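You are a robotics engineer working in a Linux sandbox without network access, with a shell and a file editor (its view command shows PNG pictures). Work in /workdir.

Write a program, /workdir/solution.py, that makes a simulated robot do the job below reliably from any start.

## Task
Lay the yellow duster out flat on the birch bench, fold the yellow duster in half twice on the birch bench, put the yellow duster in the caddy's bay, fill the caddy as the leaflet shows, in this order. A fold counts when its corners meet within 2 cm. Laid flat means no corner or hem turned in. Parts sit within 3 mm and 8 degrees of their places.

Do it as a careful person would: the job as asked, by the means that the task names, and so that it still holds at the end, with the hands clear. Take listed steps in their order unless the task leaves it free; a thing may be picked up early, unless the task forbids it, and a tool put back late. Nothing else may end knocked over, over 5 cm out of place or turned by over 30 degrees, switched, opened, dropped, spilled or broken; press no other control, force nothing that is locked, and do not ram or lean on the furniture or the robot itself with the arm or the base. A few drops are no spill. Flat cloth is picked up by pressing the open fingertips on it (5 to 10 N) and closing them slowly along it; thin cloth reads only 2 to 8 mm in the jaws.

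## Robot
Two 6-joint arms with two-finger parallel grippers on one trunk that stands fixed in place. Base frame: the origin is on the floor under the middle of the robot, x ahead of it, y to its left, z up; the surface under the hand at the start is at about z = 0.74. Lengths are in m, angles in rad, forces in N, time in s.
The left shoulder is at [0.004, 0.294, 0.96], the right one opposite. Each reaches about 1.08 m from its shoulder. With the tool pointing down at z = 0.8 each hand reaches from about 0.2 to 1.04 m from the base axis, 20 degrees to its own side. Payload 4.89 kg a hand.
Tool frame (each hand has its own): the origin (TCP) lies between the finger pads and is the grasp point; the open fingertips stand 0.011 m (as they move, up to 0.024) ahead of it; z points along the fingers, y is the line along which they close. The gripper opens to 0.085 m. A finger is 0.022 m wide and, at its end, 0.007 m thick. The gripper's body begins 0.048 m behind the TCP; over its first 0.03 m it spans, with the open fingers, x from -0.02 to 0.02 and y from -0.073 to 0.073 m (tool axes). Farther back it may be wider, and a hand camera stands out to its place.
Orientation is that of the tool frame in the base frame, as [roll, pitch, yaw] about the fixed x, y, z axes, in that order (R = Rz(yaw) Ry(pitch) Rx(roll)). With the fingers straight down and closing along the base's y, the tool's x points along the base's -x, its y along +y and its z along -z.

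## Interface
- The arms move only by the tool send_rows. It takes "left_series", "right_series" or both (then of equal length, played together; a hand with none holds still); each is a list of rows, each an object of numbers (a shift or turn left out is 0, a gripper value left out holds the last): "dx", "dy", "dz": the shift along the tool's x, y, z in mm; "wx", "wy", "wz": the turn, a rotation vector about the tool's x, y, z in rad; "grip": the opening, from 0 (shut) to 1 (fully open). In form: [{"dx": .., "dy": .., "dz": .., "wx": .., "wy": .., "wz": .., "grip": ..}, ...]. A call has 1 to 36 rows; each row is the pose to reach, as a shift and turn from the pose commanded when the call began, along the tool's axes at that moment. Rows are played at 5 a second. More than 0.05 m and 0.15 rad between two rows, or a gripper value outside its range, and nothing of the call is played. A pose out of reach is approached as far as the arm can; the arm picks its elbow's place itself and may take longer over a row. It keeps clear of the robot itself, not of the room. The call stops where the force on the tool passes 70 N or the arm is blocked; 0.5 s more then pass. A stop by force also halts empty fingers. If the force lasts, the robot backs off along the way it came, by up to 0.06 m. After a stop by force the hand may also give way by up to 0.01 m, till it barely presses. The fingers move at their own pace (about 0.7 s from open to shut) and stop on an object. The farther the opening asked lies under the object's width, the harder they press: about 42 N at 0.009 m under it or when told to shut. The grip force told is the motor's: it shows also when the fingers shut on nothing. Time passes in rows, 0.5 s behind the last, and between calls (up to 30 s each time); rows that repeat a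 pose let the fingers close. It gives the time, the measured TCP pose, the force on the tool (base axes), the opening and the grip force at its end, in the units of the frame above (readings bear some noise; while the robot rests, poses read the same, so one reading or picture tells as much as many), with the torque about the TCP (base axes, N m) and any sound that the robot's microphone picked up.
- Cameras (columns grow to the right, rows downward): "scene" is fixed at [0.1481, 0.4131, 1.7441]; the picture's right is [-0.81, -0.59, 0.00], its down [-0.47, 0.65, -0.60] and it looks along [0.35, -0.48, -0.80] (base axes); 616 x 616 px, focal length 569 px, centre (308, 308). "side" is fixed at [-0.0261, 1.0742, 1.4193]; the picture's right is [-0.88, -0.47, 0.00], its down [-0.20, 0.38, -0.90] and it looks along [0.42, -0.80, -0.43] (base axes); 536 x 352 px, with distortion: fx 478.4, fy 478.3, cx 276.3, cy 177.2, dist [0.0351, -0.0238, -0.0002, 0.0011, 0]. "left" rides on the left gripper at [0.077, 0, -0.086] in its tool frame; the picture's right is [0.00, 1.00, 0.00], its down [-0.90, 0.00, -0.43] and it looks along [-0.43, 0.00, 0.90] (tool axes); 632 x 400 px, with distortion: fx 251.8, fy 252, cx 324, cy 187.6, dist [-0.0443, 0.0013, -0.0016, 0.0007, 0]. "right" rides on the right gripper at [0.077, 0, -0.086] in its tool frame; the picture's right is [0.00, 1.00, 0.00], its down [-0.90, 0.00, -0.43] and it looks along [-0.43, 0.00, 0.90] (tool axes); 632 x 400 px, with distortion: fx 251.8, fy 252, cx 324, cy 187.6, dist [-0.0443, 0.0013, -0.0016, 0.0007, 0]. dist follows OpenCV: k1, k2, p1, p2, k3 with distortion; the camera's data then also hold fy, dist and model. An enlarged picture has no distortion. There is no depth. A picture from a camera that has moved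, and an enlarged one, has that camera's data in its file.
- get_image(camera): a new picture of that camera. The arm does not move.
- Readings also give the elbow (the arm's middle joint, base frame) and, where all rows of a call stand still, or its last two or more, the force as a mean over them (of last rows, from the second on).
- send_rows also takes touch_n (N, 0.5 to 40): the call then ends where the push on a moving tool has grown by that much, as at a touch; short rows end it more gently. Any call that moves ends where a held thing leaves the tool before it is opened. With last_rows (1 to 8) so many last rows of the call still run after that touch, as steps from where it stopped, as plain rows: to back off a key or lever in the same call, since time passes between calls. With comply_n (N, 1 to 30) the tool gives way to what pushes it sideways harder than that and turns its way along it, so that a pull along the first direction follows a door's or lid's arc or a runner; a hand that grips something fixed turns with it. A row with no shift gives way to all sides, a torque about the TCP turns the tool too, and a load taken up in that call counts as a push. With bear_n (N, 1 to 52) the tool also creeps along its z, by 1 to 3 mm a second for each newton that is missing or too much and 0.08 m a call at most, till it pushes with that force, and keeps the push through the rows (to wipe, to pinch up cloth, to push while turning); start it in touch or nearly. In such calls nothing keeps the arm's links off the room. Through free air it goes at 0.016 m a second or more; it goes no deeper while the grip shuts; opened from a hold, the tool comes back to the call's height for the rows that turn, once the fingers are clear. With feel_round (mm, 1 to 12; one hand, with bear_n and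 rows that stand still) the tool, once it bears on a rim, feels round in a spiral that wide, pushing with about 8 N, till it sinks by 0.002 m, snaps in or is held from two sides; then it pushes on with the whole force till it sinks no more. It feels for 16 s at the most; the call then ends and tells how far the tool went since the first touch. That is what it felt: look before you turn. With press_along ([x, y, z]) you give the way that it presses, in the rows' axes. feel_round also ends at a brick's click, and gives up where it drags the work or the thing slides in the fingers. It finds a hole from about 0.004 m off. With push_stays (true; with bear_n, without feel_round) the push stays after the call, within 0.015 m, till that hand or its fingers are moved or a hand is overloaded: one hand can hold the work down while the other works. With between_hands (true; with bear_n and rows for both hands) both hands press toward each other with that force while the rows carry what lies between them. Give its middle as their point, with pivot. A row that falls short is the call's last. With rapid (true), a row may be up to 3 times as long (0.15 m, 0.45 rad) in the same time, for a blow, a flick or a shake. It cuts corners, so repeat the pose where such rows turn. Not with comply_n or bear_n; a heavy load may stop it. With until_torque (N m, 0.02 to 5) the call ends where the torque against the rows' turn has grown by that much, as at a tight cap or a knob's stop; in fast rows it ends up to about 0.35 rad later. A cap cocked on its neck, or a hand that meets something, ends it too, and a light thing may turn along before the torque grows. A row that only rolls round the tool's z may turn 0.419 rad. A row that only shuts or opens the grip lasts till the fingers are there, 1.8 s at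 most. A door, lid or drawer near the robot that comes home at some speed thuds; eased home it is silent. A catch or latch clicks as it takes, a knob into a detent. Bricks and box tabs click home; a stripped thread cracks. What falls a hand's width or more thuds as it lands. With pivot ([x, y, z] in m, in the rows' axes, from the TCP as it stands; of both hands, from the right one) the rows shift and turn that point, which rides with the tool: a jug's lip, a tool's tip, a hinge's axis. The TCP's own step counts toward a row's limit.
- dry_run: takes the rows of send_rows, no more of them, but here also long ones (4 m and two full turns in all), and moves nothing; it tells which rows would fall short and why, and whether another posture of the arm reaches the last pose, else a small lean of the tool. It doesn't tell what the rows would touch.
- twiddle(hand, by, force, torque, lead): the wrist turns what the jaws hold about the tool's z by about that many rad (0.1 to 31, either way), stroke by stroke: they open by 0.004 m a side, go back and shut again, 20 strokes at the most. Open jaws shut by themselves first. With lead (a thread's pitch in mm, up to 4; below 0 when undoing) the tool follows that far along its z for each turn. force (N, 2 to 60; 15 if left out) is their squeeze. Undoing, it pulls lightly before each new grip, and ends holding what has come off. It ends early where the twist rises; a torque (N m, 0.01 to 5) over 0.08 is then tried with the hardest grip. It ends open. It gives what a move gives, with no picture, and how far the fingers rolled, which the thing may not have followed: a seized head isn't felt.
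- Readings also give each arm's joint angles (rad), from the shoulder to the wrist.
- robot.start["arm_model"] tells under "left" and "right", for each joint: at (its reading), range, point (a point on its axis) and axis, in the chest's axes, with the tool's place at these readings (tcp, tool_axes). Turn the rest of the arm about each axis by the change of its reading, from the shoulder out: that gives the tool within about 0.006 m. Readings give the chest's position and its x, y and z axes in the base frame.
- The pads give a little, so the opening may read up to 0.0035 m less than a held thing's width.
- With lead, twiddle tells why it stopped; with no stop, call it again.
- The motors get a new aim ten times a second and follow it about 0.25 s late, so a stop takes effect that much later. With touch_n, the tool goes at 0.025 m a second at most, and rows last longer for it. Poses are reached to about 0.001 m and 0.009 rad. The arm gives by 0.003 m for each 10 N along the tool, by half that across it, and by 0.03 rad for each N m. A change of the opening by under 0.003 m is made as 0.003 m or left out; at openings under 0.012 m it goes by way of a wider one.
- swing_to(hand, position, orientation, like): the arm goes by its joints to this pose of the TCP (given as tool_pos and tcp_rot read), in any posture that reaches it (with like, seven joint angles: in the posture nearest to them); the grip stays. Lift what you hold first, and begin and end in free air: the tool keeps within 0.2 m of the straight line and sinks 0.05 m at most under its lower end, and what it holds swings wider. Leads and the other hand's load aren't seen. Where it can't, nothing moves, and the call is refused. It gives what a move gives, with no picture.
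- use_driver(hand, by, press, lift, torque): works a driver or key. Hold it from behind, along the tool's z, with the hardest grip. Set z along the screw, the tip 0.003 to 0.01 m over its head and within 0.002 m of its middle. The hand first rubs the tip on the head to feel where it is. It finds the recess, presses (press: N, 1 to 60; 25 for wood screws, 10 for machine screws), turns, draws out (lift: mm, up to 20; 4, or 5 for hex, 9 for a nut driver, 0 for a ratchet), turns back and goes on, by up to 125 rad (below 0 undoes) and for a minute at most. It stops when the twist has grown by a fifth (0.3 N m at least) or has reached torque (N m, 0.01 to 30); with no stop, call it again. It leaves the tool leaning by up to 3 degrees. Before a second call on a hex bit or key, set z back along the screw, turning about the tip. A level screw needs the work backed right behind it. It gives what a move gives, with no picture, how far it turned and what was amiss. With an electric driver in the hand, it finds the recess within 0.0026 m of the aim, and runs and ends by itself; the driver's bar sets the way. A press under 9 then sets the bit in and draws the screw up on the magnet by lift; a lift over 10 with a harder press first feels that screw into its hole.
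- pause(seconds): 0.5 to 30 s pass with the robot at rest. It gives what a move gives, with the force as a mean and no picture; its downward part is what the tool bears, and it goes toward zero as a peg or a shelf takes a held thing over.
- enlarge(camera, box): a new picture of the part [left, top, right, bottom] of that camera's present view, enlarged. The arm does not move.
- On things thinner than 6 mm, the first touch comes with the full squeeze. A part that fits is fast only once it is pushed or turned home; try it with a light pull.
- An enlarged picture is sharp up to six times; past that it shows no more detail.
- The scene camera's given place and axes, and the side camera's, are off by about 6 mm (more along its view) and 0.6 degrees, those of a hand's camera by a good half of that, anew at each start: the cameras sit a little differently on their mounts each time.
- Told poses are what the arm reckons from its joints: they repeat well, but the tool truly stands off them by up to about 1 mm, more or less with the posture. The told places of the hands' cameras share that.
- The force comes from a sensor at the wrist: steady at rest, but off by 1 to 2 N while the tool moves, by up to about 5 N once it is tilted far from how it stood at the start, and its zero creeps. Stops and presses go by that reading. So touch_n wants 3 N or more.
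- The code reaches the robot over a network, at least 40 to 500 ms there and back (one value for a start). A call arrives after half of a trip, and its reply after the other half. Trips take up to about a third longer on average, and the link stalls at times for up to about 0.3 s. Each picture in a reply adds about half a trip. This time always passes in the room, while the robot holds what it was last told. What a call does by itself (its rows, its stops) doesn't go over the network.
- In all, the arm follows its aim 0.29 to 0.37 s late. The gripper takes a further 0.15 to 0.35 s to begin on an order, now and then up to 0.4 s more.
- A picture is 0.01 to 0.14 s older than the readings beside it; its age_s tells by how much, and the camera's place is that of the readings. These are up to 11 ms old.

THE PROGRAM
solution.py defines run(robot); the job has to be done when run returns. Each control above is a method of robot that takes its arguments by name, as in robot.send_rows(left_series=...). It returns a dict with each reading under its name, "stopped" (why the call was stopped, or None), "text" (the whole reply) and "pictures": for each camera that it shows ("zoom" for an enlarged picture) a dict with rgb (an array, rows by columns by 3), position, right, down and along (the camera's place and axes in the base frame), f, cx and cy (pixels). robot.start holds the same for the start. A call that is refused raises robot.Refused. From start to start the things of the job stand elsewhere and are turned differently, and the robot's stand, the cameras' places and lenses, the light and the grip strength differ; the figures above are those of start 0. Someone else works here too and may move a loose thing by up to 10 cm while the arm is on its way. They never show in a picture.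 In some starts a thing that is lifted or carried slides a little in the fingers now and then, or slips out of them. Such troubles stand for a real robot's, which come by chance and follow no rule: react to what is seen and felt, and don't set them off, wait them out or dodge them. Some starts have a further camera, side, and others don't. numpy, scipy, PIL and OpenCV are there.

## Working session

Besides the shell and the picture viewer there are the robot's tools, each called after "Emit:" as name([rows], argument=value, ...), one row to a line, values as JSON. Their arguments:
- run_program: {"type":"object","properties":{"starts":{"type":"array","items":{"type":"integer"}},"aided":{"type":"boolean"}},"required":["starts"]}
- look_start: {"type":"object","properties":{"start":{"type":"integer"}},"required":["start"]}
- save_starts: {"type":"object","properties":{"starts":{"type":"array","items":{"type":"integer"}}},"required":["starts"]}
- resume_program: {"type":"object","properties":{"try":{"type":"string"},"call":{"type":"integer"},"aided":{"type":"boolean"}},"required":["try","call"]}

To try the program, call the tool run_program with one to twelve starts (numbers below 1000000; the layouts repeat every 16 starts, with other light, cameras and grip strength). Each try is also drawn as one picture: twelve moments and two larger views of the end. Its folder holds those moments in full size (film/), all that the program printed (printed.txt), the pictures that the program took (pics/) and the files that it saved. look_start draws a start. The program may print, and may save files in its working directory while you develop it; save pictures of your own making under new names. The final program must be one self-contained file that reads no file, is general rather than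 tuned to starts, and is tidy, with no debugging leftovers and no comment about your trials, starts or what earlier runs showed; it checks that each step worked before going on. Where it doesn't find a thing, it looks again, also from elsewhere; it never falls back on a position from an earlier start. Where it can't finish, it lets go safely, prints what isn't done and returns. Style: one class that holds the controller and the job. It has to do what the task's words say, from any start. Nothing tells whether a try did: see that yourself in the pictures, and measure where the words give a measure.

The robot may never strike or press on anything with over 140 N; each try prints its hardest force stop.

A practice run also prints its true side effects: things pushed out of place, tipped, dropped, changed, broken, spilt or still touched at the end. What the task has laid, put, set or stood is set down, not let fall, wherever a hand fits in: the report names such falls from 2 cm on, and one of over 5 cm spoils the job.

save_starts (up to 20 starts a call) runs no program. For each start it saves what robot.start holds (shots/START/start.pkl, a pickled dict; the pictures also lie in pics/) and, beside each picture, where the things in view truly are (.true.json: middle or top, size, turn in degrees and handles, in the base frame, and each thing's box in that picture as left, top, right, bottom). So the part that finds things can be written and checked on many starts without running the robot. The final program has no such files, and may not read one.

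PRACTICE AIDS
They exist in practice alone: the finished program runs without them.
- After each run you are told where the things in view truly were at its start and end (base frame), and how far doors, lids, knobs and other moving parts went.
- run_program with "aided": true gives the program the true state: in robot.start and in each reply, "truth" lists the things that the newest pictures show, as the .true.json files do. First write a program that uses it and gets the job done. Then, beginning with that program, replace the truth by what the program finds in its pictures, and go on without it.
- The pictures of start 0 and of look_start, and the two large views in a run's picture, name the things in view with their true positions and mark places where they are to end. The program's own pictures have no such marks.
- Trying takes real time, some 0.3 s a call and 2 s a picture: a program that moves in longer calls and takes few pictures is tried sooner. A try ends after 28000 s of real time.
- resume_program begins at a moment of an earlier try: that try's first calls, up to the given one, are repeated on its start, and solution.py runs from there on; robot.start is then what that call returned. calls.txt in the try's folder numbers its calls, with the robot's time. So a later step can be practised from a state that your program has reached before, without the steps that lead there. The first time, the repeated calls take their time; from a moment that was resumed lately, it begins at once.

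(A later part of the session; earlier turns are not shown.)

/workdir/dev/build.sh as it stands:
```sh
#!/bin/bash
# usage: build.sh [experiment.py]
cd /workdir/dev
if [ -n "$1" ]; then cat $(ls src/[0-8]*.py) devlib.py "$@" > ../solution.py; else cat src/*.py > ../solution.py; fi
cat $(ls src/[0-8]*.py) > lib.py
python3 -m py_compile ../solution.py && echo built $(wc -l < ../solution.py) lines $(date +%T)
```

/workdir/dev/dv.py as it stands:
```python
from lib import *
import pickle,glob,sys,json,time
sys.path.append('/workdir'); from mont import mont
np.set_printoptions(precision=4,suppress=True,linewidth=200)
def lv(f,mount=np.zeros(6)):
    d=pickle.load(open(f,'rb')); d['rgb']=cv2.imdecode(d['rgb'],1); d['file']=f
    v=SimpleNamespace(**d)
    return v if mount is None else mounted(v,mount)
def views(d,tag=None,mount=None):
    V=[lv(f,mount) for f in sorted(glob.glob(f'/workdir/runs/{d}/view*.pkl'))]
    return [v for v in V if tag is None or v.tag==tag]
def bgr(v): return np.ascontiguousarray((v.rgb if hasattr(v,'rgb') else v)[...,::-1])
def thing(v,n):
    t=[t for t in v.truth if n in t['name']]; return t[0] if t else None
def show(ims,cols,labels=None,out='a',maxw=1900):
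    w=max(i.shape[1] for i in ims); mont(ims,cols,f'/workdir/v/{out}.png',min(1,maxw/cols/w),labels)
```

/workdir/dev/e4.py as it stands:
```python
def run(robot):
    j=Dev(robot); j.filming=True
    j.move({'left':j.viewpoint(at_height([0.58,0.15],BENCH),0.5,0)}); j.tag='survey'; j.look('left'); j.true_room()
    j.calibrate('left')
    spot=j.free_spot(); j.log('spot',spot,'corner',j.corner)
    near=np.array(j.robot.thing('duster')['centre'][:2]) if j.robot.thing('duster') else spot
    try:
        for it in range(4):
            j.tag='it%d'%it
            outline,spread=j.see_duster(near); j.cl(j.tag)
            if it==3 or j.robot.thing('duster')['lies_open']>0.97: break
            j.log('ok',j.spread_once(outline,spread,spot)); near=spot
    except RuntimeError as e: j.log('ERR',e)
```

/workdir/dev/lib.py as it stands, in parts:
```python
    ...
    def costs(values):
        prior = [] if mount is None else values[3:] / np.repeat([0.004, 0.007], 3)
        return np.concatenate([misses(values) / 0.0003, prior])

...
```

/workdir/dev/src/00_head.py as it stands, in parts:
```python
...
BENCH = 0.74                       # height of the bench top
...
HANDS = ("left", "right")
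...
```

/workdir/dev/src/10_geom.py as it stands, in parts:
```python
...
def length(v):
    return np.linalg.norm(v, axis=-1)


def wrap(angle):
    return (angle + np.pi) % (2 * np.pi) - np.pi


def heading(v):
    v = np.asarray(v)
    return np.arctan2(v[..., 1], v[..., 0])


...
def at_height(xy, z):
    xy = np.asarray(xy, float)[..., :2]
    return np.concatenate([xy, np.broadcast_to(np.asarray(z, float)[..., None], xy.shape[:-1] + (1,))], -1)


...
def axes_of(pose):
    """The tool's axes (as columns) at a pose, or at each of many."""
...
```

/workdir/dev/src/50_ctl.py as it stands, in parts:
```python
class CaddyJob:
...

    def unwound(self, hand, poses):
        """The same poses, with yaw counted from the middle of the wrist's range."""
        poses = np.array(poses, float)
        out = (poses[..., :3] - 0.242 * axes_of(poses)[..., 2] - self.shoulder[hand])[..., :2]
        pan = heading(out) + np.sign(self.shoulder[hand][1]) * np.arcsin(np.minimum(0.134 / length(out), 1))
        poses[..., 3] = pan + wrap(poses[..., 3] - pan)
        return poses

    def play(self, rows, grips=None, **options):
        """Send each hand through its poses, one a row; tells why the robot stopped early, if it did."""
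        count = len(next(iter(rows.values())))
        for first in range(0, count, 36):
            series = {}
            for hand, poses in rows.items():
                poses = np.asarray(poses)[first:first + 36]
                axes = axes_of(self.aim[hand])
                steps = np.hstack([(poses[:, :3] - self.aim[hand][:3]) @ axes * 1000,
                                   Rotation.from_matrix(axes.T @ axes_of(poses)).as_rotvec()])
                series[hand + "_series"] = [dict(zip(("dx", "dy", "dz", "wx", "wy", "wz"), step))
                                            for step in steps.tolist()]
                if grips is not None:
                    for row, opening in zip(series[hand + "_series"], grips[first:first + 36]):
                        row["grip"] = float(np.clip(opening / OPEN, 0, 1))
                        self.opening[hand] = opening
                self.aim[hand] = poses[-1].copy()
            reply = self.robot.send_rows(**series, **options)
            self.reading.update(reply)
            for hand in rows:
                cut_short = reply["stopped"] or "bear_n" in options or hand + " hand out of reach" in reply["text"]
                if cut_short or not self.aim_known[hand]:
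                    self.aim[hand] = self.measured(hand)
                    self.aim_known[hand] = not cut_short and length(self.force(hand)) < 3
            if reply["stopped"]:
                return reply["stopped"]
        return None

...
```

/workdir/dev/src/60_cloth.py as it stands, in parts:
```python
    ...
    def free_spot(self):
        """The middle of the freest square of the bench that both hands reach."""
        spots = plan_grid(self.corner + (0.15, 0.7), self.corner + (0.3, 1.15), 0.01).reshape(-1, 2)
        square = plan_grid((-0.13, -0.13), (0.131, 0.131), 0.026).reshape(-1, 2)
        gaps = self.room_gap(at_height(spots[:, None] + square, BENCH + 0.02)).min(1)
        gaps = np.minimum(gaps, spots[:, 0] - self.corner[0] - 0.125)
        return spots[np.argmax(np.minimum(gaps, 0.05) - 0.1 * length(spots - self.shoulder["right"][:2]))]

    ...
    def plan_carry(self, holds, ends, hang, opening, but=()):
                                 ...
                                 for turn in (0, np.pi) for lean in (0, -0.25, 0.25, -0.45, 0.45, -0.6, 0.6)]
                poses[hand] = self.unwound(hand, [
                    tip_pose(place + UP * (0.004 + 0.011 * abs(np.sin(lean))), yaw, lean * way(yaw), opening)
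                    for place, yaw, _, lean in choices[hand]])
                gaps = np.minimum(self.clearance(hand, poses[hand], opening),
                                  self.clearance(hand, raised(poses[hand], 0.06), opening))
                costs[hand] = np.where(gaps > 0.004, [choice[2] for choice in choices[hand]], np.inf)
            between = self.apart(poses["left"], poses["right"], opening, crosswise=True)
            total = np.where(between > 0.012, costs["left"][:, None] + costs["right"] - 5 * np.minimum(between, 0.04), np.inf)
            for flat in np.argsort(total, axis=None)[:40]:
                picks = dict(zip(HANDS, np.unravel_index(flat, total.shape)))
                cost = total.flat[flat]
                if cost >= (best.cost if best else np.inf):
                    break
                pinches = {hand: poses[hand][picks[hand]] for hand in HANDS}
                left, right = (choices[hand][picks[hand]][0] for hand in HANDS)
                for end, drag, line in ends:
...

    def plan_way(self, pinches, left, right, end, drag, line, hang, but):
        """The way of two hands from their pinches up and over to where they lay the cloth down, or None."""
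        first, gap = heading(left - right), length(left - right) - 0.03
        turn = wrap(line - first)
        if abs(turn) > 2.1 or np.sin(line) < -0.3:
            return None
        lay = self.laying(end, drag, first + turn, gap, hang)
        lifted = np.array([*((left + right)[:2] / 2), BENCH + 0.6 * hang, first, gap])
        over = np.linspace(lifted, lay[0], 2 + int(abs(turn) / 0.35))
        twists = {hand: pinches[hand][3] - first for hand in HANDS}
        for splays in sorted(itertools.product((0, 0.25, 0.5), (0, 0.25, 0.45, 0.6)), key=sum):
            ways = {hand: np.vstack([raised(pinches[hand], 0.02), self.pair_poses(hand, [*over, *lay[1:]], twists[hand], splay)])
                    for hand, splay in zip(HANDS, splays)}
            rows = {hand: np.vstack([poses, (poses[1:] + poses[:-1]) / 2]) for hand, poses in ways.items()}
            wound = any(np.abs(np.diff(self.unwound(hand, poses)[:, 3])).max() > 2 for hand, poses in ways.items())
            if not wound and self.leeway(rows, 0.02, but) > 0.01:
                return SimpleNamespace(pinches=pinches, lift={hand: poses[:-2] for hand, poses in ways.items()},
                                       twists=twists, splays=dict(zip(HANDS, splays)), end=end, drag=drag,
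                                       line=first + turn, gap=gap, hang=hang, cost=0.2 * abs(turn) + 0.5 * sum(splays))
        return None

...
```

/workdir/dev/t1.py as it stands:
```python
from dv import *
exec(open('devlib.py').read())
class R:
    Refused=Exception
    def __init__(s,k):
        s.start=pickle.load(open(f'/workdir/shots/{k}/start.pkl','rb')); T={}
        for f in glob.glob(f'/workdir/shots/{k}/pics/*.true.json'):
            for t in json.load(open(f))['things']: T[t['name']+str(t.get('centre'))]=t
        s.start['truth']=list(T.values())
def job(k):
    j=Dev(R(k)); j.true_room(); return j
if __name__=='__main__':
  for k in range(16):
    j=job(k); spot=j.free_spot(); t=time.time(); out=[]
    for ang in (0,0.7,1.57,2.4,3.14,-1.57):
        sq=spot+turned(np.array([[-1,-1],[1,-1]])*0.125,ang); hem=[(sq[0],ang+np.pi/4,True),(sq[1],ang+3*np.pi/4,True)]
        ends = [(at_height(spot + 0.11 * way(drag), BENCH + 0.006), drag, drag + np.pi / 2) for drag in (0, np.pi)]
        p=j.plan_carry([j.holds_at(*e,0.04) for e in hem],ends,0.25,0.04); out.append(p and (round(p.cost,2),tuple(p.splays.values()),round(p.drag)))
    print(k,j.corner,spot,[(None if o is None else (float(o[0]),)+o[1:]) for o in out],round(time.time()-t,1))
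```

```bash
cd /workdir/dev
python3 - <<'E'
s=open('src/60_cloth.py').read()
s=s.replace("at_height(spots[:, None] + square, BENCH + 0.02)).min(1)","at_height(spots[:, None] + square, BENCH)).min(1)")
s=s.replace("self.corner + (0.15, 0.7)","self.corner + (0.15, 0.8)")
a=s.index("            total = np.where(between"); b=s.index("    def plan_way")
s=s[:a]+'''            crowding = np.where(between > 0.012, -5 * np.minimum(between, 0.04), np.inf)
            for end, drag, line in ends:
                turn = wrap(line + np.pi * order[1] - heading(choices["left"][0][0] - choices["right"][0][0]))
                if abs(turn) > 2.1 or np.sin(line + np.pi * order[1]) < -0.3:
                    continue
                left, right = (np.where(np.abs(poses[hand][:, 3] + turn - self.pan(hand, end)) < 2.8, costs[hand], np.inf)
                               for hand in HANDS)
                total = left[:, None] + right + crowding + 0.2 * abs(turn)
                for flat in np.argsort(total, axis=None)[:12]:
                    if total.flat[flat] >= (best.cost if best else np.inf):
                        break
                    picks = dict(zip(HANDS, np.unravel_index(flat, total.shape)))
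                    plan = self.plan_way({hand: poses[hand][picks[hand]] for hand in HANDS},
                                         *(choices[hand][picks[hand]][0] for hand in HANDS),
                                         end, drag, line + np.pi * order[1], hang, but)
                    if plan and total.flat[flat] + plan.cost < (best.cost if best else np.inf):
                        best = plan
                        best.cost += total.flat[flat]
        return best

'''+s[b:]
s=s.replace('''        if abs(turn) > 2.1 or np.sin(line) < -0.3:
            return None
''','').replace("cost=0.2 * abs(turn) + 0.5 * sum(splays)","cost=0.5 * sum(splays)")
open('src/60_cloth.py','w').write(s)
s=open('src/50_ctl.py').read()
a=s.index("    def unwound"); b=s.index("    def play")
s=s[:a]+'''    def pan(self, hand, wrist):
        """The heading of the arm when its wrist is over this place."""
        out = wrist[..., :2] - self.shoulder[hand][:2]
        return heading(out) + np.sign(self.shoulder[hand][1]) * np.arcsin(np.minimum(0.134 / length(out), 1))

    def unwound(self, hand, poses):
        """The same poses, with yaw counted from the middle of the wrist's range."""
        poses = np.array(poses, float)
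        pan = self.pan(hand, poses[..., :3] - 0.242 * axes_of(poses)[..., 2])
        poses[..., 3] = pan + wrap(poses[..., 3] - pan)
        return poses

'''+s[b:]
open('src/50_ctl.py','w').write(s)
E
./build.sh e4.py; python3 t1.py
```

```text
built 804 lines 13:53:54
0 [ 0.28  -0.585] [0.47  0.365] [(0.24, (0, 0.25), 3), None, (0.65, (0, 0), 0), None, None, (-0.07, (0, 0.25), 3)] 3.7
1 [ 0.38  -0.585] [0.56  0.255] [(0.24, (0, 0.25), 3), (-0.03, (0, 0), 0), (-0.2, (0, 0), 0), None, (0.37, (0, 0.25), 3), (-0.07, (0, 0.25), 3)] 2.2
2 [ 0.28  -0.585] [0.46  0.315] [(0.24, (0, 0.25), 3), (0.1, (0.25, 0), 0), (-0.07, (0.25, 0), 0), None, (0.46, (0.25, 0.25), 3), (-0.07, (0, 0.25), 3)] 2.2
3 [ 0.38  -0.585] [0.56  0.255] [(0.24, (0, 0.25), 3), (-0.03, (0, 0), 0), (-0.2, (0, 0), 0), None, (0.37, (0, 0.25), 3), (-0.07, (0, 0.25), 3)] 2.4
4 [ 0.38  -0.635] [0.54  0.285] [(0.24, (0, 0.25), 3), None, (-0.2, (0, 0), 0), None, (0.36, (0, 0.25), 3), (-0.07, (0, 0.25), 3)] 2.1
5 [ 0.38  -0.585] [0.56  0.315] [(0.37, (0, 0.25), 0), (-0.03, (0, 0), 0), (-0.2, (0, 0), 0), None, (0.87, (0, 0.45), 3), (0.03, (0, 0.45), 3)] 2.4
6 [ 0.28  -0.585] [0.45  0.325] [(0.36, (0.25, 0.25), 3), (0.1, (0.25, 0), 0), (-0.07, (0.25, 0), 0), None, (0.46, (0.25, 0.25), 3), (0.3, (0.25, 0.25), 3)] 1.7
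7 [ 0.33  -0.585] [0.51  0.285] [(0.24, (0, 0.25), 3), (-0.03, (0, 0), 0), (-0.2, (0, 0), 0), None, (0.35, (0, 0.25), 3), (-0.07, (0, 0.25), 3)] 1.5
8 [ 0.33  -0.685] [0.48  0.255] [(0.11, (0, 0), 3), None, (-0.2, (0, 0), 0), (-0.03, (0, 0), 0), (0.36, (0, 0.25), 3), (-0.2, (0, 0), 3)] 1.8
9 [ 0.38  -0.585] [0.56  0.275] [(0.36, (0, 0.25), 0), (-0.03, (0, 0), 0), (-0.2, (0, 0), 0), None, (0.46, (0, 0.45), 3), (0.03, (0, 0.45), 3)] 2.4
10 [ 0.28  -0.635] [0.43  0.295] [(0.36, (0.5, 0), 3), None, None, None, (0.46, (0.5, 0), 3), (0.3, (0.5, 0), 3)] 2.0
11 [ 0.28  -0.585] [0.47  0.295] [(0.24, (0, 0.25), 3), (-0.03, (0, 0), 0), (-0.2, (0, 0), 0), None, (0.34, (0, 0.25), 3), (-0.07, (0, 0.25), 3)] 1.6
12 [ 0.38  -0.635] [0.54  0.275] [(0.24, (0, 0.25), 3), (-0.03, (0, 0), 0), (-0.2, (0, 0), 0), None, (0.36, (0, 0.25), 3), (-0.07, (0, 0.25), 3)] 1.6
13 [ 0.33  -0.635] [0.48  0.355] [(0.24, (0, 0.25), 3), None, None, None, None, (-0.07, (0, 0.25), 3)] 3.4
14 [ 0.38  -0.635] [0.56  0.225] [(0.24, (0, 0.25), 3), (-0.03, (0, 0), 0), (-0.2, (0, 0), 0), None, (0.37, (0, 0.25), 3), (-0.07, (0, 0.25), 3)] 1.7
15 [ 0.33  -0.585] [0.57  0.335] [(0.37, (0, 0.25), 0), (-0.03, (0, 0), 0), (-0.07, (0, 0.25), 0), None, (1.86, (0, 0.6), 3), (0.1, (0, 0.6), 3)] 2.8
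```

Emit:
run_program(starts=[0,1,2,4,7,10,13,15], aided=true)

```text
start 0: the program ran to its end; ended at 172 s after 53 calls; force stops 0; side effects: none; picture: runs/007_start0/film.png
truly, at the start (base frame, m): yellow duster middle [0.462, 0.335, 0.758], its own corners [[0.462, 0.3, 0.741], [0.361, 0.349, 0.751], [0.391, 0.268, 0.77], [0.593, 0.308, 0.741]], 29% lying open; birch bench top [0.685, 0.07, 0.74], turned 90.0 degrees; caddy's bay top [0.522, 0.105, 0.747], turned -40.0 degrees; finishing caddy middle [0.479, 0.053, 0.754], turned -40.0 degrees; pine stain bottle middle [0.529, -0.273, 0.783], turned -105.0 degrees; cherry stain bottle middle [0.432, -0.406, 0.752], turned 2.0 degrees; mahogany stain bottle middle [0.37, -0.171, 0.783], turned -170.0 degrees; walnut stain bottle middle [0.302, -0.306, 0.752], turned -90.0 degrees; ebony stain bottle middle [0.435, -0.335, 0.783], turned 110.0 degrees; clear wax jar middle [0.374, -0.246, 0.772], turned -3.0 degrees; dark wax jar middle [0.51, -0.205, 0.772], turned -90.0 degrees; gilt cream jar middle [0.44, -0.27, 0.772], turned -90.0 degrees; stubby wax brush middle [0.58, -0.238, 0.81], turned -90.0 degrees; stubby wax brush middle [0.58, -0.302, 0.81], turned -90.0 degrees; stain board middle [0.475, -0.27, 0.756], turned -90.0 degrees; caddy leaflet middle [0.799, 0.128, 0.873], turned -97.0 degrees
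truly, at the end (base frame, m): yellow duster middle [0.457, 0.331, 0.752], its own corners [[0.451, 0.291, 0.741], [0.375, 0.353, 0.751], [0.372, 0.268, 0.758], [0.585, 0.346, 0.741]], 30% lying open; birch bench top [0.685, 0.07, 0.74], turned 90.0 degrees; caddy's bay top [0.522, 0.105, 0.747], turned -40.0 degrees; finishing caddy middle [0.479, 0.053, 0.754], turned -40.0 degrees; pine stain bottle middle [0.529, -0.273, 0.783], turned -105.0 degrees; cherry stain bottle middle [0.432, -0.406, 0.752], turned 2.0 degrees; mahogany stain bottle middle [0.37, -0.171, 0.783], turned -170.0 degrees; walnut stain bottle middle [0.302, -0.306, 0.752], turned -90.0 degrees; ebony stain bottle middle [0.435, -0.335, 0.783], turned 110.0 degrees; clear wax jar middle [0.374, -0.246, 0.772], turned -3.0 degrees; dark wax jar middle [0.51, -0.205, 0.772], turned -90.0 degrees; gilt cream jar middle [0.44, -0.27, 0.772], turned -90.0 degrees; stubby wax brush middle [0.58, -0.238, 0.81], turned -90.0 degrees; stubby wax brush middle [0.58, -0.302, 0.81], turned -90.0 degrees; teal t-shirt middle [0.653, 0.595, 0.774], its own corners (two of the hem, then the upper outer ends) [[0.722, 0.595, 0.742], [0.666, 0.595, 0.741], [0.625, 0.689, 0.741], [0.712, 0.513, 0.745]], the middle of its top edge [0.562, 0.601, 0.741], 21% lying open; stain board middle [0.475, -0.27, 0.756], turned -90.0 degrees

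start 1: the program ran to its end; ended at 187 s after 77 calls; force stops 0; side effects: none; picture: runs/007_start1/film.png
truly, at the start (base frame, m): yellow duster middle [0.619, 0.317, 0.757], its own corners [[0.61, 0.281, 0.741], [0.542, 0.321, 0.741], [0.64, 0.234, 0.753], [0.755, 0.308, 0.741]], 28% lying open; birch bench top [0.785, 0.07, 0.74], turned 90.0 degrees; caddy's bay top [0.663, -0.039, 0.747], turned -93.0 degrees; finishing caddy middle [0.596, -0.035, 0.754], turned -93.0 degrees; pine stain bottle middle [0.392, -0.202, 0.752], turned -85.0 degrees; cherry stain bottle middle [0.599, -0.264, 0.783], turned -96.0 degrees; mahogany stain bottle middle [0.449, -0.282, 0.783], turned 129.0 degrees; walnut stain bottle middle [0.746, -0.178, 0.752], turned -89.0 degrees; ebony stain bottle middle [0.479, -0.238, 0.783], turned -180.0 degrees; clear wax jar middle [0.476, -0.42, 0.759], turned -3.0 degrees; dark wax jar middle [0.569, -0.336, 0.772], turned 140.0 degrees; gilt cream jar middle [0.648, -0.364, 0.772], turned 82.0 degrees; stubby wax brush middle [0.68, -0.238, 0.81], turned -90.0 degrees; stubby wax brush middle [0.68, -0.302, 0.81], turned -90.0 degrees; stain board middle [0.575, -0.27, 0.756], turned -90.0 degrees; caddy leaflet middle [0.906, 0.075, 0.873], turned -86.0 degrees
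truly, at the end (base frame, m): yellow duster middle [0.566, 0.241, 0.747], its own corners [[0.502, 0.194, 0.746], [0.66, 0.199, 0.741], [0.686, 0.372, 0.744], [0.423, 0.337, 0.741]], 70% lying open; birch bench top [0.785, 0.07, 0.74], turned 90.0 degrees; caddy's bay top [0.663, -0.039, 0.747], turned -93.0 degrees; finishing caddy middle [0.596, -0.035, 0.754], turned -93.0 degrees; pine stain bottle middle [0.392, -0.202, 0.752], turned -85.0 degrees; cherry stain bottle middle [0.599, -0.264, 0.783], turned -96.0 degrees; mahogany stain bottle middle [0.449, -0.282, 0.783], turned 129.0 degrees; walnut stain bottle middle [0.746, -0.178, 0.752], turned -89.0 degrees; ebony stain bottle middle [0.479, -0.238, 0.783], turned -180.0 degrees; clear wax jar middle [0.476, -0.42, 0.759], turned -3.0 degrees; dark wax jar middle [0.569, -0.336, 0.772], turned 140.0 degrees; gilt cream jar middle [0.648, -0.364, 0.772], turned 82.0 degrees; stubby wax brush middle [0.68, -0.238, 0.81], turned -90.0 degrees; stubby wax brush middle [0.68, -0.302, 0.81], turned -90.0 degrees; teal t-shirt middle [0.753, 0.595, 0.774], its own corners (two of the hem, then the upper outer ends) [[0.822, 0.595, 0.742], [0.766, 0.595, 0.741], [0.725, 0.689, 0.741], [0.812, 0.513, 0.745]], the middle of its top edge [0.662, 0.601, 0.741], 21% lying open; stain board middle [0.575, -0.27, 0.756], turned -90.0 degrees

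start 2: the program ran to its end; ended at 172 s after 71 calls; force stops 0; side effects: none; picture: runs/007_start2/film.png
truly, at the start (base frame, m): yellow duster middle [0.564, 0.318, 0.753], its own corners [[0.543, 0.282, 0.741], [0.468, 0.325, 0.741], [0.623, 0.28, 0.764], [0.702, 0.315, 0.741]], 28% lying open; birch bench top [0.685, 0.07, 0.74], turned 90.0 degrees; caddy's bay top [0.538, 0.026, 0.747], turned -83.0 degrees; finishing caddy middle [0.471, 0.018, 0.754], turned -83.0 degrees; pine stain bottle middle [0.307, -0.283, 0.752], turned 90.0 degrees; cherry stain bottle middle [0.645, -0.187, 0.752], turned 89.0 degrees; mahogany stain bottle middle [0.5, -0.176, 0.783], turned -108.0 degrees; walnut stain bottle middle [0.643, -0.344, 0.752], turned 88.0 degrees; ebony stain bottle middle [0.427, -0.267, 0.783], turned 143.0 degrees; clear wax jar middle [0.353, -0.224, 0.772], turned -81.0 degrees; dark wax jar middle [0.485, -0.339, 0.772], turned -111.0 degrees; gilt cream jar middle [0.513, -0.24, 0.772], turned -21.0 degrees; stubby wax brush middle [0.58, -0.238, 0.81], turned -90.0 degrees; stubby wax brush middle [0.58, -0.302, 0.81], turned -90.0 degrees; caddy leaflet middle [0.812, 0.061, 0.873], turned -85.0 degrees; stain board middle [0.475, -0.27, 0.756], turned -90.0 degrees
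truly, at the end (base frame, m): yellow duster middle [0.439, 0.312, 0.748], its own corners [[0.396, 0.356, 0.741], [0.573, 0.23, 0.741], [0.479, 0.469, 0.741], [0.382, 0.331, 0.741]], 55% lying open; birch bench top [0.685, 0.07, 0.74], turned 90.0 degrees; caddy's bay top [0.538, 0.026, 0.747], turned -83.0 degrees; finishing caddy middle [0.471, 0.018, 0.754], turned -83.0 degrees; pine stain bottle middle [0.307, -0.283, 0.752], turned 90.0 degrees; cherry stain bottle middle [0.645, -0.187, 0.752], turned 89.0 degrees; mahogany stain bottle middle [0.5, -0.176, 0.783], turned -108.0 degrees; walnut stain bottle middle [0.643, -0.344, 0.752], turned 88.0 degrees; ebony stain bottle middle [0.427, -0.267, 0.783], turned 143.0 degrees; clear wax jar middle [0.353, -0.224, 0.772], turned -81.0 degrees; dark wax jar middle [0.485, -0.339, 0.772], turned -111.0 degrees; gilt cream jar middle [0.513, -0.24, 0.772], turned -21.0 degrees; stubby wax brush middle [0.58, -0.238, 0.81], turned -90.0 degrees; stubby wax brush middle [0.58, -0.302, 0.81], turned -90.0 degrees; teal t-shirt middle [0.654, 0.595, 0.774], its own corners (two of the hem, then the upper outer ends) [[0.723, 0.595, 0.742], [0.666, 0.595, 0.741], [0.625, 0.689, 0.741], [0.713, 0.513, 0.745]], the middle of its top edge [0.563, 0.6, 0.741], 21% lying open; stain board middle [0.475, -0.27, 0.756], turned -90.0 degrees

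start 4: the program crashed; ended at 162 s after 53 calls; force stops 1, the hardest at 70 N; side effects: polish cloth on the floor; picture: runs/007_start4/film.png
truly, at the start (base frame, m): yellow duster middle [0.628, 0.272, 0.755], its own corners [[0.626, 0.248, 0.741], [0.516, 0.257, 0.743], [0.605, 0.319, 0.77], [0.722, 0.241, 0.741]], 23% lying open; birch bench top [0.785, 0.02, 0.74], turned 90.0 degrees; caddy's bay top [0.65, 0.024, 0.747], turned -85.0 degrees; finishing caddy middle [0.583, 0.018, 0.754], turned -85.0 degrees; pine stain bottle middle [0.497, -0.311, 0.783], turned -16.0 degrees; cherry stain bottle middle [0.541, -0.235, 0.783], turned 113.0 degrees; mahogany stain bottle middle [0.59, -0.37, 0.783], turned 111.0 degrees; walnut stain bottle middle [0.632, -0.24, 0.783], turned -135.0 degrees; ebony stain bottle middle [0.698, -0.226, 0.783], turned 118.0 degrees; clear wax jar middle [0.496, -0.377, 0.772], turned -92.0 degrees; dark wax jar middle [0.632, -0.316, 0.772], turned -17.0 degrees; gilt cream jar middle [0.563, -0.314, 0.772], turned -92.0 degrees; stubby wax brush middle [0.704, -0.287, 0.81], turned -92.0 degrees; stubby wax brush middle [0.702, -0.351, 0.81], turned -92.0 degrees; stain board middle [0.598, -0.315, 0.756], turned -92.0 degrees; caddy leaflet middle [0.907, -0.069, 0.873], turned -90.0 degrees
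truly, at the end (base frame, m): yellow duster middle [0.299, 0.215, 0.008], its own corners [[0.384, 0.343, 0.008], [0.154, 0.283, 0.021], [0.235, 0.171, 0.006], [0.435, 0.14, 0.001]], 60% lying open; birch bench top [0.785, 0.02, 0.74], turned 90.0 degrees; caddy's bay top [0.65, 0.024, 0.747], turned -85.0 degrees; finishing caddy middle [0.583, 0.018, 0.754], turned -85.0 degrees; pine stain bottle middle [0.497, -0.311, 0.783], turned -16.0 degrees; cherry stain bottle middle [0.541, -0.235, 0.783], turned 113.0 degrees; mahogany stain bottle middle [0.59, -0.37, 0.783], turned 111.0 degrees; walnut stain bottle middle [0.632, -0.24, 0.783], turned -135.0 degrees; ebony stain bottle middle [0.698, -0.226, 0.783], turned 118.0 degrees; clear wax jar middle [0.496, -0.377, 0.772], turned -92.0 degrees; dark wax jar middle [0.632, -0.316, 0.772], turned -17.0 degrees; gilt cream jar middle [0.563, -0.314, 0.772], turned -92.0 degrees; stubby wax brush middle [0.704, -0.287, 0.81], turned -92.0 degrees; stubby wax brush middle [0.702, -0.351, 0.81], turned -92.0 degrees; stain board middle [0.598, -0.315, 0.756], turned -92.0 degrees; teal t-shirt middle [0.754, 0.545, 0.774], its own corners (two of the hem, then the upper outer ends) [[0.823, 0.545, 0.742], [0.766, 0.545, 0.741], [0.725, 0.639, 0.741], [0.813, 0.463, 0.745]], the middle of its top edge [0.663, 0.55, 0.741], 21% lying open
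Traceback (most recent call last):
  File "solution.py", line 801, in run
    outline,spread=j.see_duster(near); j.cl(j.tag)
                   ~~~~~~~~~~~~^^^^^^
  File "solution.py", line 606, in see_duster
    return trace_duster(views, plan_grid(low - 0.03, high + 0.03, 0.001))
  File "solution.py", line 347, in trace_duster
    cells = ndimage.gaussian_filter1d(max(contours, key=cv2.contourArea)[:, 0, ::-1] * 1.0, 1.5, axis=0, mode="wrap")
                                      ~~~^^^^^^^^^^^^^^^^^^^^^^^^^^^^^^^
ValueError: max() iterable argument is empty

start 7: the program ran to its end; ended at 176 s after 77 calls; force stops 0; side effects: none; picture: runs/007_start7/film.png
truly, at the start (base frame, m): yellow duster middle [0.557, 0.267, 0.754], its own corners [[0.544, 0.231, 0.741], [0.465, 0.274, 0.741], [0.482, 0.222, 0.767], [0.705, 0.248, 0.741]], 32% lying open; birch bench top [0.735, 0.07, 0.74], turned 90.0 degrees; caddy's bay top [0.479, -0.004, 0.747], turned 86.0 degrees; finishing caddy middle [0.546, -0.008, 0.754], turned 86.0 degrees; pine stain bottle middle [0.636, -0.186, 0.783], turned 86.0 degrees; cherry stain bottle middle [0.554, -0.137, 0.765], turned -174.0 degrees; mahogany stain bottle middle [0.574, -0.237, 0.783], turned -46.0 degrees; walnut stain bottle middle [0.682, -0.415, 0.752], turned -1.0 degrees; ebony stain bottle middle [0.483, -0.297, 0.783], turned 103.0 degrees; clear wax jar middle [0.492, -0.196, 0.772], turned -109.0 degrees; dark wax jar middle [0.559, -0.344, 0.772], turned -10.0 degrees; gilt cream jar middle [0.347, -0.201, 0.759], turned 86.0 degrees; stubby wax brush middle [0.637, -0.238, 0.81], turned -92.0 degrees; stubby wax brush middle [0.635, -0.302, 0.81], turned -92.0 degrees;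 caddy leaflet middle [0.861, 0.074, 0.873], turned -86.0 degrees; stain board middle [0.531, -0.267, 0.756], turned -92.0 degrees
truly, at the end (base frame, m): yellow duster middle [0.507, 0.266, 0.755], its own corners [[0.597, 0.193, 0.747], [0.602, 0.341, 0.747], [0.387, 0.365, 0.746], [0.489, 0.222, 0.743]], 46% lying open; birch bench top [0.735, 0.07, 0.74], turned 90.0 degrees; caddy's bay top [0.479, -0.004, 0.747], turned 86.0 degrees; finishing caddy middle [0.546, -0.008, 0.754], turned 86.0 degrees; pine stain bottle middle [0.636, -0.186, 0.783], turned 86.0 degrees; cherry stain bottle middle [0.554, -0.137, 0.765], turned -174.0 degrees; mahogany stain bottle middle [0.574, -0.237, 0.783], turned -46.0 degrees; walnut stain bottle middle [0.682, -0.415, 0.752], turned -1.0 degrees; ebony stain bottle middle [0.483, -0.297, 0.783], turned 103.0 degrees; clear wax jar middle [0.492, -0.196, 0.772], turned -109.0 degrees; dark wax jar middle [0.559, -0.344, 0.772], turned -10.0 degrees; gilt cream jar middle [0.347, -0.201, 0.759], turned 86.0 degrees; stubby wax brush middle [0.637, -0.238, 0.81], turned -92.0 degrees; stubby wax brush middle [0.635, -0.302, 0.81], turned -92.0 degrees; teal t-shirt middle [0.703, 0.595, 0.774], its own corners (two of the hem, then the upper outer ends) [[0.772, 0.595, 0.742], [0.716, 0.595, 0.741], [0.675, 0.689, 0.741], [0.762, 0.513, 0.745]], the middle of its top edge [0.612, 0.601, 0.741], 21% lying open; stain board middle [0.531, -0.267, 0.756], turned -92.0 degrees

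start 10: the program ran to its end; ended at 117 s after 46 calls; force stops 0; side effects: none; picture: runs/007_start10/film.png
truly, at the start (base frame, m): yellow duster middle [0.517, 0.228, 0.756], its own corners [[0.521, 0.203, 0.744], [0.434, 0.223, 0.741], [0.528, 0.167, 0.766], [0.654, 0.203, 0.741]], 29% lying open; birch bench top [0.685, 0.02, 0.74], turned 90.0 degrees; caddy's bay top [0.417, -0.087, 0.747], turned 176.0 degrees; finishing caddy middle [0.421, -0.02, 0.754], turned 176.0 degrees; pine stain bottle middle [0.391, -0.357, 0.783], turned -82.0 degrees; cherry stain bottle middle [0.453, -0.412, 0.783], turned 93.0 degrees; mahogany stain bottle middle [0.458, -0.261, 0.783], turned -150.0 degrees; walnut stain bottle middle [0.558, -0.407, 0.783], turned 169.0 degrees; ebony stain bottle middle [0.488, -0.342, 0.783], turned -11.0 degrees; clear wax jar middle [0.376, -0.414, 0.772], turned 133.0 degrees; dark wax jar middle [0.593, -0.254, 0.772], turned -109.0 degrees; gilt cream jar middle [0.348, -0.249, 0.772], turned -50.0 degrees; stubby wax brush middle [0.583, -0.304, 0.81], turned -93.0 degrees; stubby wax brush middle [0.58, -0.368, 0.81], turned -93.0 degrees; stain board middle [0.477, -0.331, 0.756], turned -93.0 degrees; caddy leaflet middle [0.786, 0.079, 0.873], turned -83.0 degrees
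truly, at the end (base frame, m): yellow duster middle [0.517, 0.228, 0.756], its own corners [[0.521, 0.203, 0.744], [0.434, 0.223, 0.741], [0.528, 0.167, 0.766], [0.654, 0.203, 0.741]], 29% lying open; birch bench top [0.685, 0.02, 0.74], turned 90.0 degrees; caddy's bay top [0.417, -0.087, 0.747], turned 176.0 degrees; finishing caddy middle [0.421, -0.02, 0.754], turned 176.0 degrees; pine stain bottle middle [0.391, -0.357, 0.783], turned -82.0 degrees; cherry stain bottle middle [0.453, -0.412, 0.783], turned 93.0 degrees; mahogany stain bottle middle [0.458, -0.261, 0.783], turned -150.0 degrees; walnut stain bottle middle [0.558, -0.407, 0.783], turned 169.0 degrees; ebony stain bottle middle [0.488, -0.342, 0.783], turned -11.0 degrees; clear wax jar middle [0.376, -0.414, 0.772], turned 133.0 degrees; dark wax jar middle [0.593, -0.254, 0.772], turned -109.0 degrees; gilt cream jar middle [0.348, -0.249, 0.772], turned -50.0 degrees; stubby wax brush middle [0.583, -0.304, 0.81], turned -93.0 degrees; stubby wax brush middle [0.58, -0.368, 0.81], turned -93.0 degrees; teal t-shirt middle [0.653, 0.545, 0.774], its own corners (two of the hem, then the upper outer ends) [[0.722, 0.545, 0.742], [0.666, 0.545, 0.741], [0.625, 0.639, 0.741], [0.712, 0.463, 0.745]], the middle of its top edge [0.562, 0.551, 0.741], 21% lying open; stain board middle [0.477, -0.331, 0.756], turned -93.0 degrees

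start 13: the program ran to its end; ended at 104 s after 48 calls; force stops 0; side effects: none; picture: runs/007_start13/film.png
truly, at the start (base frame, m): yellow duster middle [0.498, 0.248, 0.759], its own corners [[0.512, 0.235, 0.741], [0.418, 0.231, 0.741], [0.429, 0.172, 0.748], [0.63, 0.217, 0.741]], 31% lying open; birch bench top [0.735, 0.02, 0.74], turned 90.0 degrees; caddy's bay top [0.571, 0.089, 0.747], turned -35.0 degrees; finishing caddy middle [0.532, 0.035, 0.754], turned -35.0 degrees; pine stain bottle middle [0.349, -0.236, 0.752], turned -91.0 degrees; cherry stain bottle middle [0.456, -0.35, 0.783], turned -90.0 degrees; mahogany stain bottle middle [0.493, -0.315, 0.783], turned 179.0 degrees; walnut stain bottle middle [0.408, -0.319, 0.783], turned -178.0 degrees; ebony stain bottle middle [0.456, -0.227, 0.783], turned 2.0 degrees; clear wax jar middle [0.394, -0.378, 0.772], turned -23.0 degrees; dark wax jar middle [0.52, -0.369, 0.772], turned -146.0 degrees; gilt cream jar middle [0.649, -0.392, 0.772], turned 92.0 degrees; stubby wax brush middle [0.63, -0.288, 0.81], turned -90.0 degrees; stubby wax brush middle [0.63, -0.352, 0.81], turned -90.0 degrees; stain board middle [0.525, -0.32, 0.756], turned -90.0 degrees; caddy leaflet middle [0.858, 0.037, 0.873], turned -91.0 degrees
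truly, at the end (base frame, m): yellow duster middle [0.498, 0.248, 0.759], its own corners [[0.512, 0.235, 0.741], [0.418, 0.231, 0.741], [0.429, 0.172, 0.748], [0.63, 0.217, 0.741]], 31% lying open; birch bench top [0.735, 0.02, 0.74], turned 90.0 degrees; caddy's bay top [0.571, 0.089, 0.747], turned -35.0 degrees; finishing caddy middle [0.532, 0.035, 0.754], turned -35.0 degrees; pine stain bottle middle [0.349, -0.236, 0.752], turned -91.0 degrees; cherry stain bottle middle [0.456, -0.35, 0.783], turned -90.0 degrees; mahogany stain bottle middle [0.493, -0.315, 0.783], turned 179.0 degrees; walnut stain bottle middle [0.408, -0.319, 0.783], turned -178.0 degrees; ebony stain bottle middle [0.456, -0.227, 0.783], turned 2.0 degrees; clear wax jar middle [0.394, -0.378, 0.772], turned -23.0 degrees; dark wax jar middle [0.52, -0.369, 0.772], turned -146.0 degrees; gilt cream jar middle [0.649, -0.392, 0.772], turned 92.0 degrees; stubby wax brush middle [0.63, -0.288, 0.81], turned -90.0 degrees; stubby wax brush middle [0.63, -0.352, 0.81], turned -90.0 degrees; teal t-shirt middle [0.703, 0.545, 0.774], its own corners (two of the hem, then the upper outer ends) [[0.772, 0.545, 0.742], [0.716, 0.545, 0.741], [0.675, 0.639, 0.741], [0.762, 0.463, 0.745]], the middle of its top edge [0.612, 0.551, 0.741], 21% lying open; stain board middle [0.525, -0.32, 0.756], turned -90.0 degrees

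start 15: the program ran to its end; ended at 164 s after 62 calls; force stops 0; side effects: none; picture: runs/007_start15/film.png
truly, at the start (base frame, m): yellow duster middle [0.599, 0.35, 0.756], its own corners [[0.588, 0.31, 0.741], [0.511, 0.343, 0.741], [0.551, 0.268, 0.773], [0.739, 0.335, 0.741]], 29% lying open; birch bench top [0.735, 0.07, 0.74], turned 90.0 degrees; caddy's bay top [0.602, 0.043, 0.747], turned -99.0 degrees; finishing caddy middle [0.536, 0.053, 0.754], turned -99.0 degrees; pine stain bottle middle [0.648, -0.205, 0.783], turned -121.0 degrees; cherry stain bottle middle [0.427, -0.345, 0.783], turned 84.0 degrees; mahogany stain bottle middle [0.4, -0.224, 0.783], turned 73.0 degrees; walnut stain bottle middle [0.562, -0.301, 0.783], turned -120.0 degrees; ebony stain bottle middle [0.549, -0.364, 0.783], turned -178.0 degrees; clear wax jar middle [0.39, -0.279, 0.772], turned -5.0 degrees; dark wax jar middle [0.555, -0.193, 0.772], turned 19.0 degrees; gilt cream jar middle [0.481, -0.27, 0.772], turned -93.0 degrees; stubby wax brush middle [0.622, -0.245, 0.81], turned -93.0 degrees; stubby wax brush middle [0.619, -0.309, 0.81], turned -93.0 degrees; caddy leaflet middle [0.857, 0.058, 0.873], turned -98.0 degrees; stain board middle [0.516, -0.272, 0.756], turned -93.0 degrees
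truly, at the end (base frame, m): yellow duster middle [0.632, 0.359, 0.755], its own corners [[0.515, 0.335, 0.749], [0.682, 0.28, 0.76], [0.702, 0.334, 0.741], [0.528, 0.383, 0.741]], 30% lying open; birch bench top [0.735, 0.07, 0.74], turned 90.0 degrees; caddy's bay top [0.602, 0.043, 0.747], turned -99.0 degrees; finishing caddy middle [0.536, 0.053, 0.754], turned -99.0 degrees; pine stain bottle middle [0.648, -0.205, 0.783], turned -121.0 degrees; cherry stain bottle middle [0.427, -0.345, 0.783], turned 84.0 degrees; mahogany stain bottle middle [0.4, -0.224, 0.783], turned 73.0 degrees; walnut stain bottle middle [0.562, -0.301, 0.783], turned -120.0 degrees; ebony stain bottle middle [0.549, -0.364, 0.783], turned -178.0 degrees; clear wax jar middle [0.39, -0.279, 0.772], turned -5.0 degrees; dark wax jar middle [0.555, -0.193, 0.772], turned 19.0 degrees; gilt cream jar middle [0.481, -0.27, 0.772], turned -93.0 degrees; stubby wax brush middle [0.622, -0.245, 0.81], turned -93.0 degrees; stubby wax brush middle [0.619, -0.309, 0.81], turned -93.0 degrees; teal t-shirt middle [0.703, 0.595, 0.774], its own corners (two of the hem, then the upper outer ends) [[0.772, 0.595, 0.742], [0.716, 0.595, 0.741], [0.675, 0.689, 0.741], [0.762, 0.513, 0.745]], the middle of its top edge [0.612, 0.601, 0.741], 21% lying open; stain board middle [0.516, -0.272, 0.756], turned -93.0 degrees
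```

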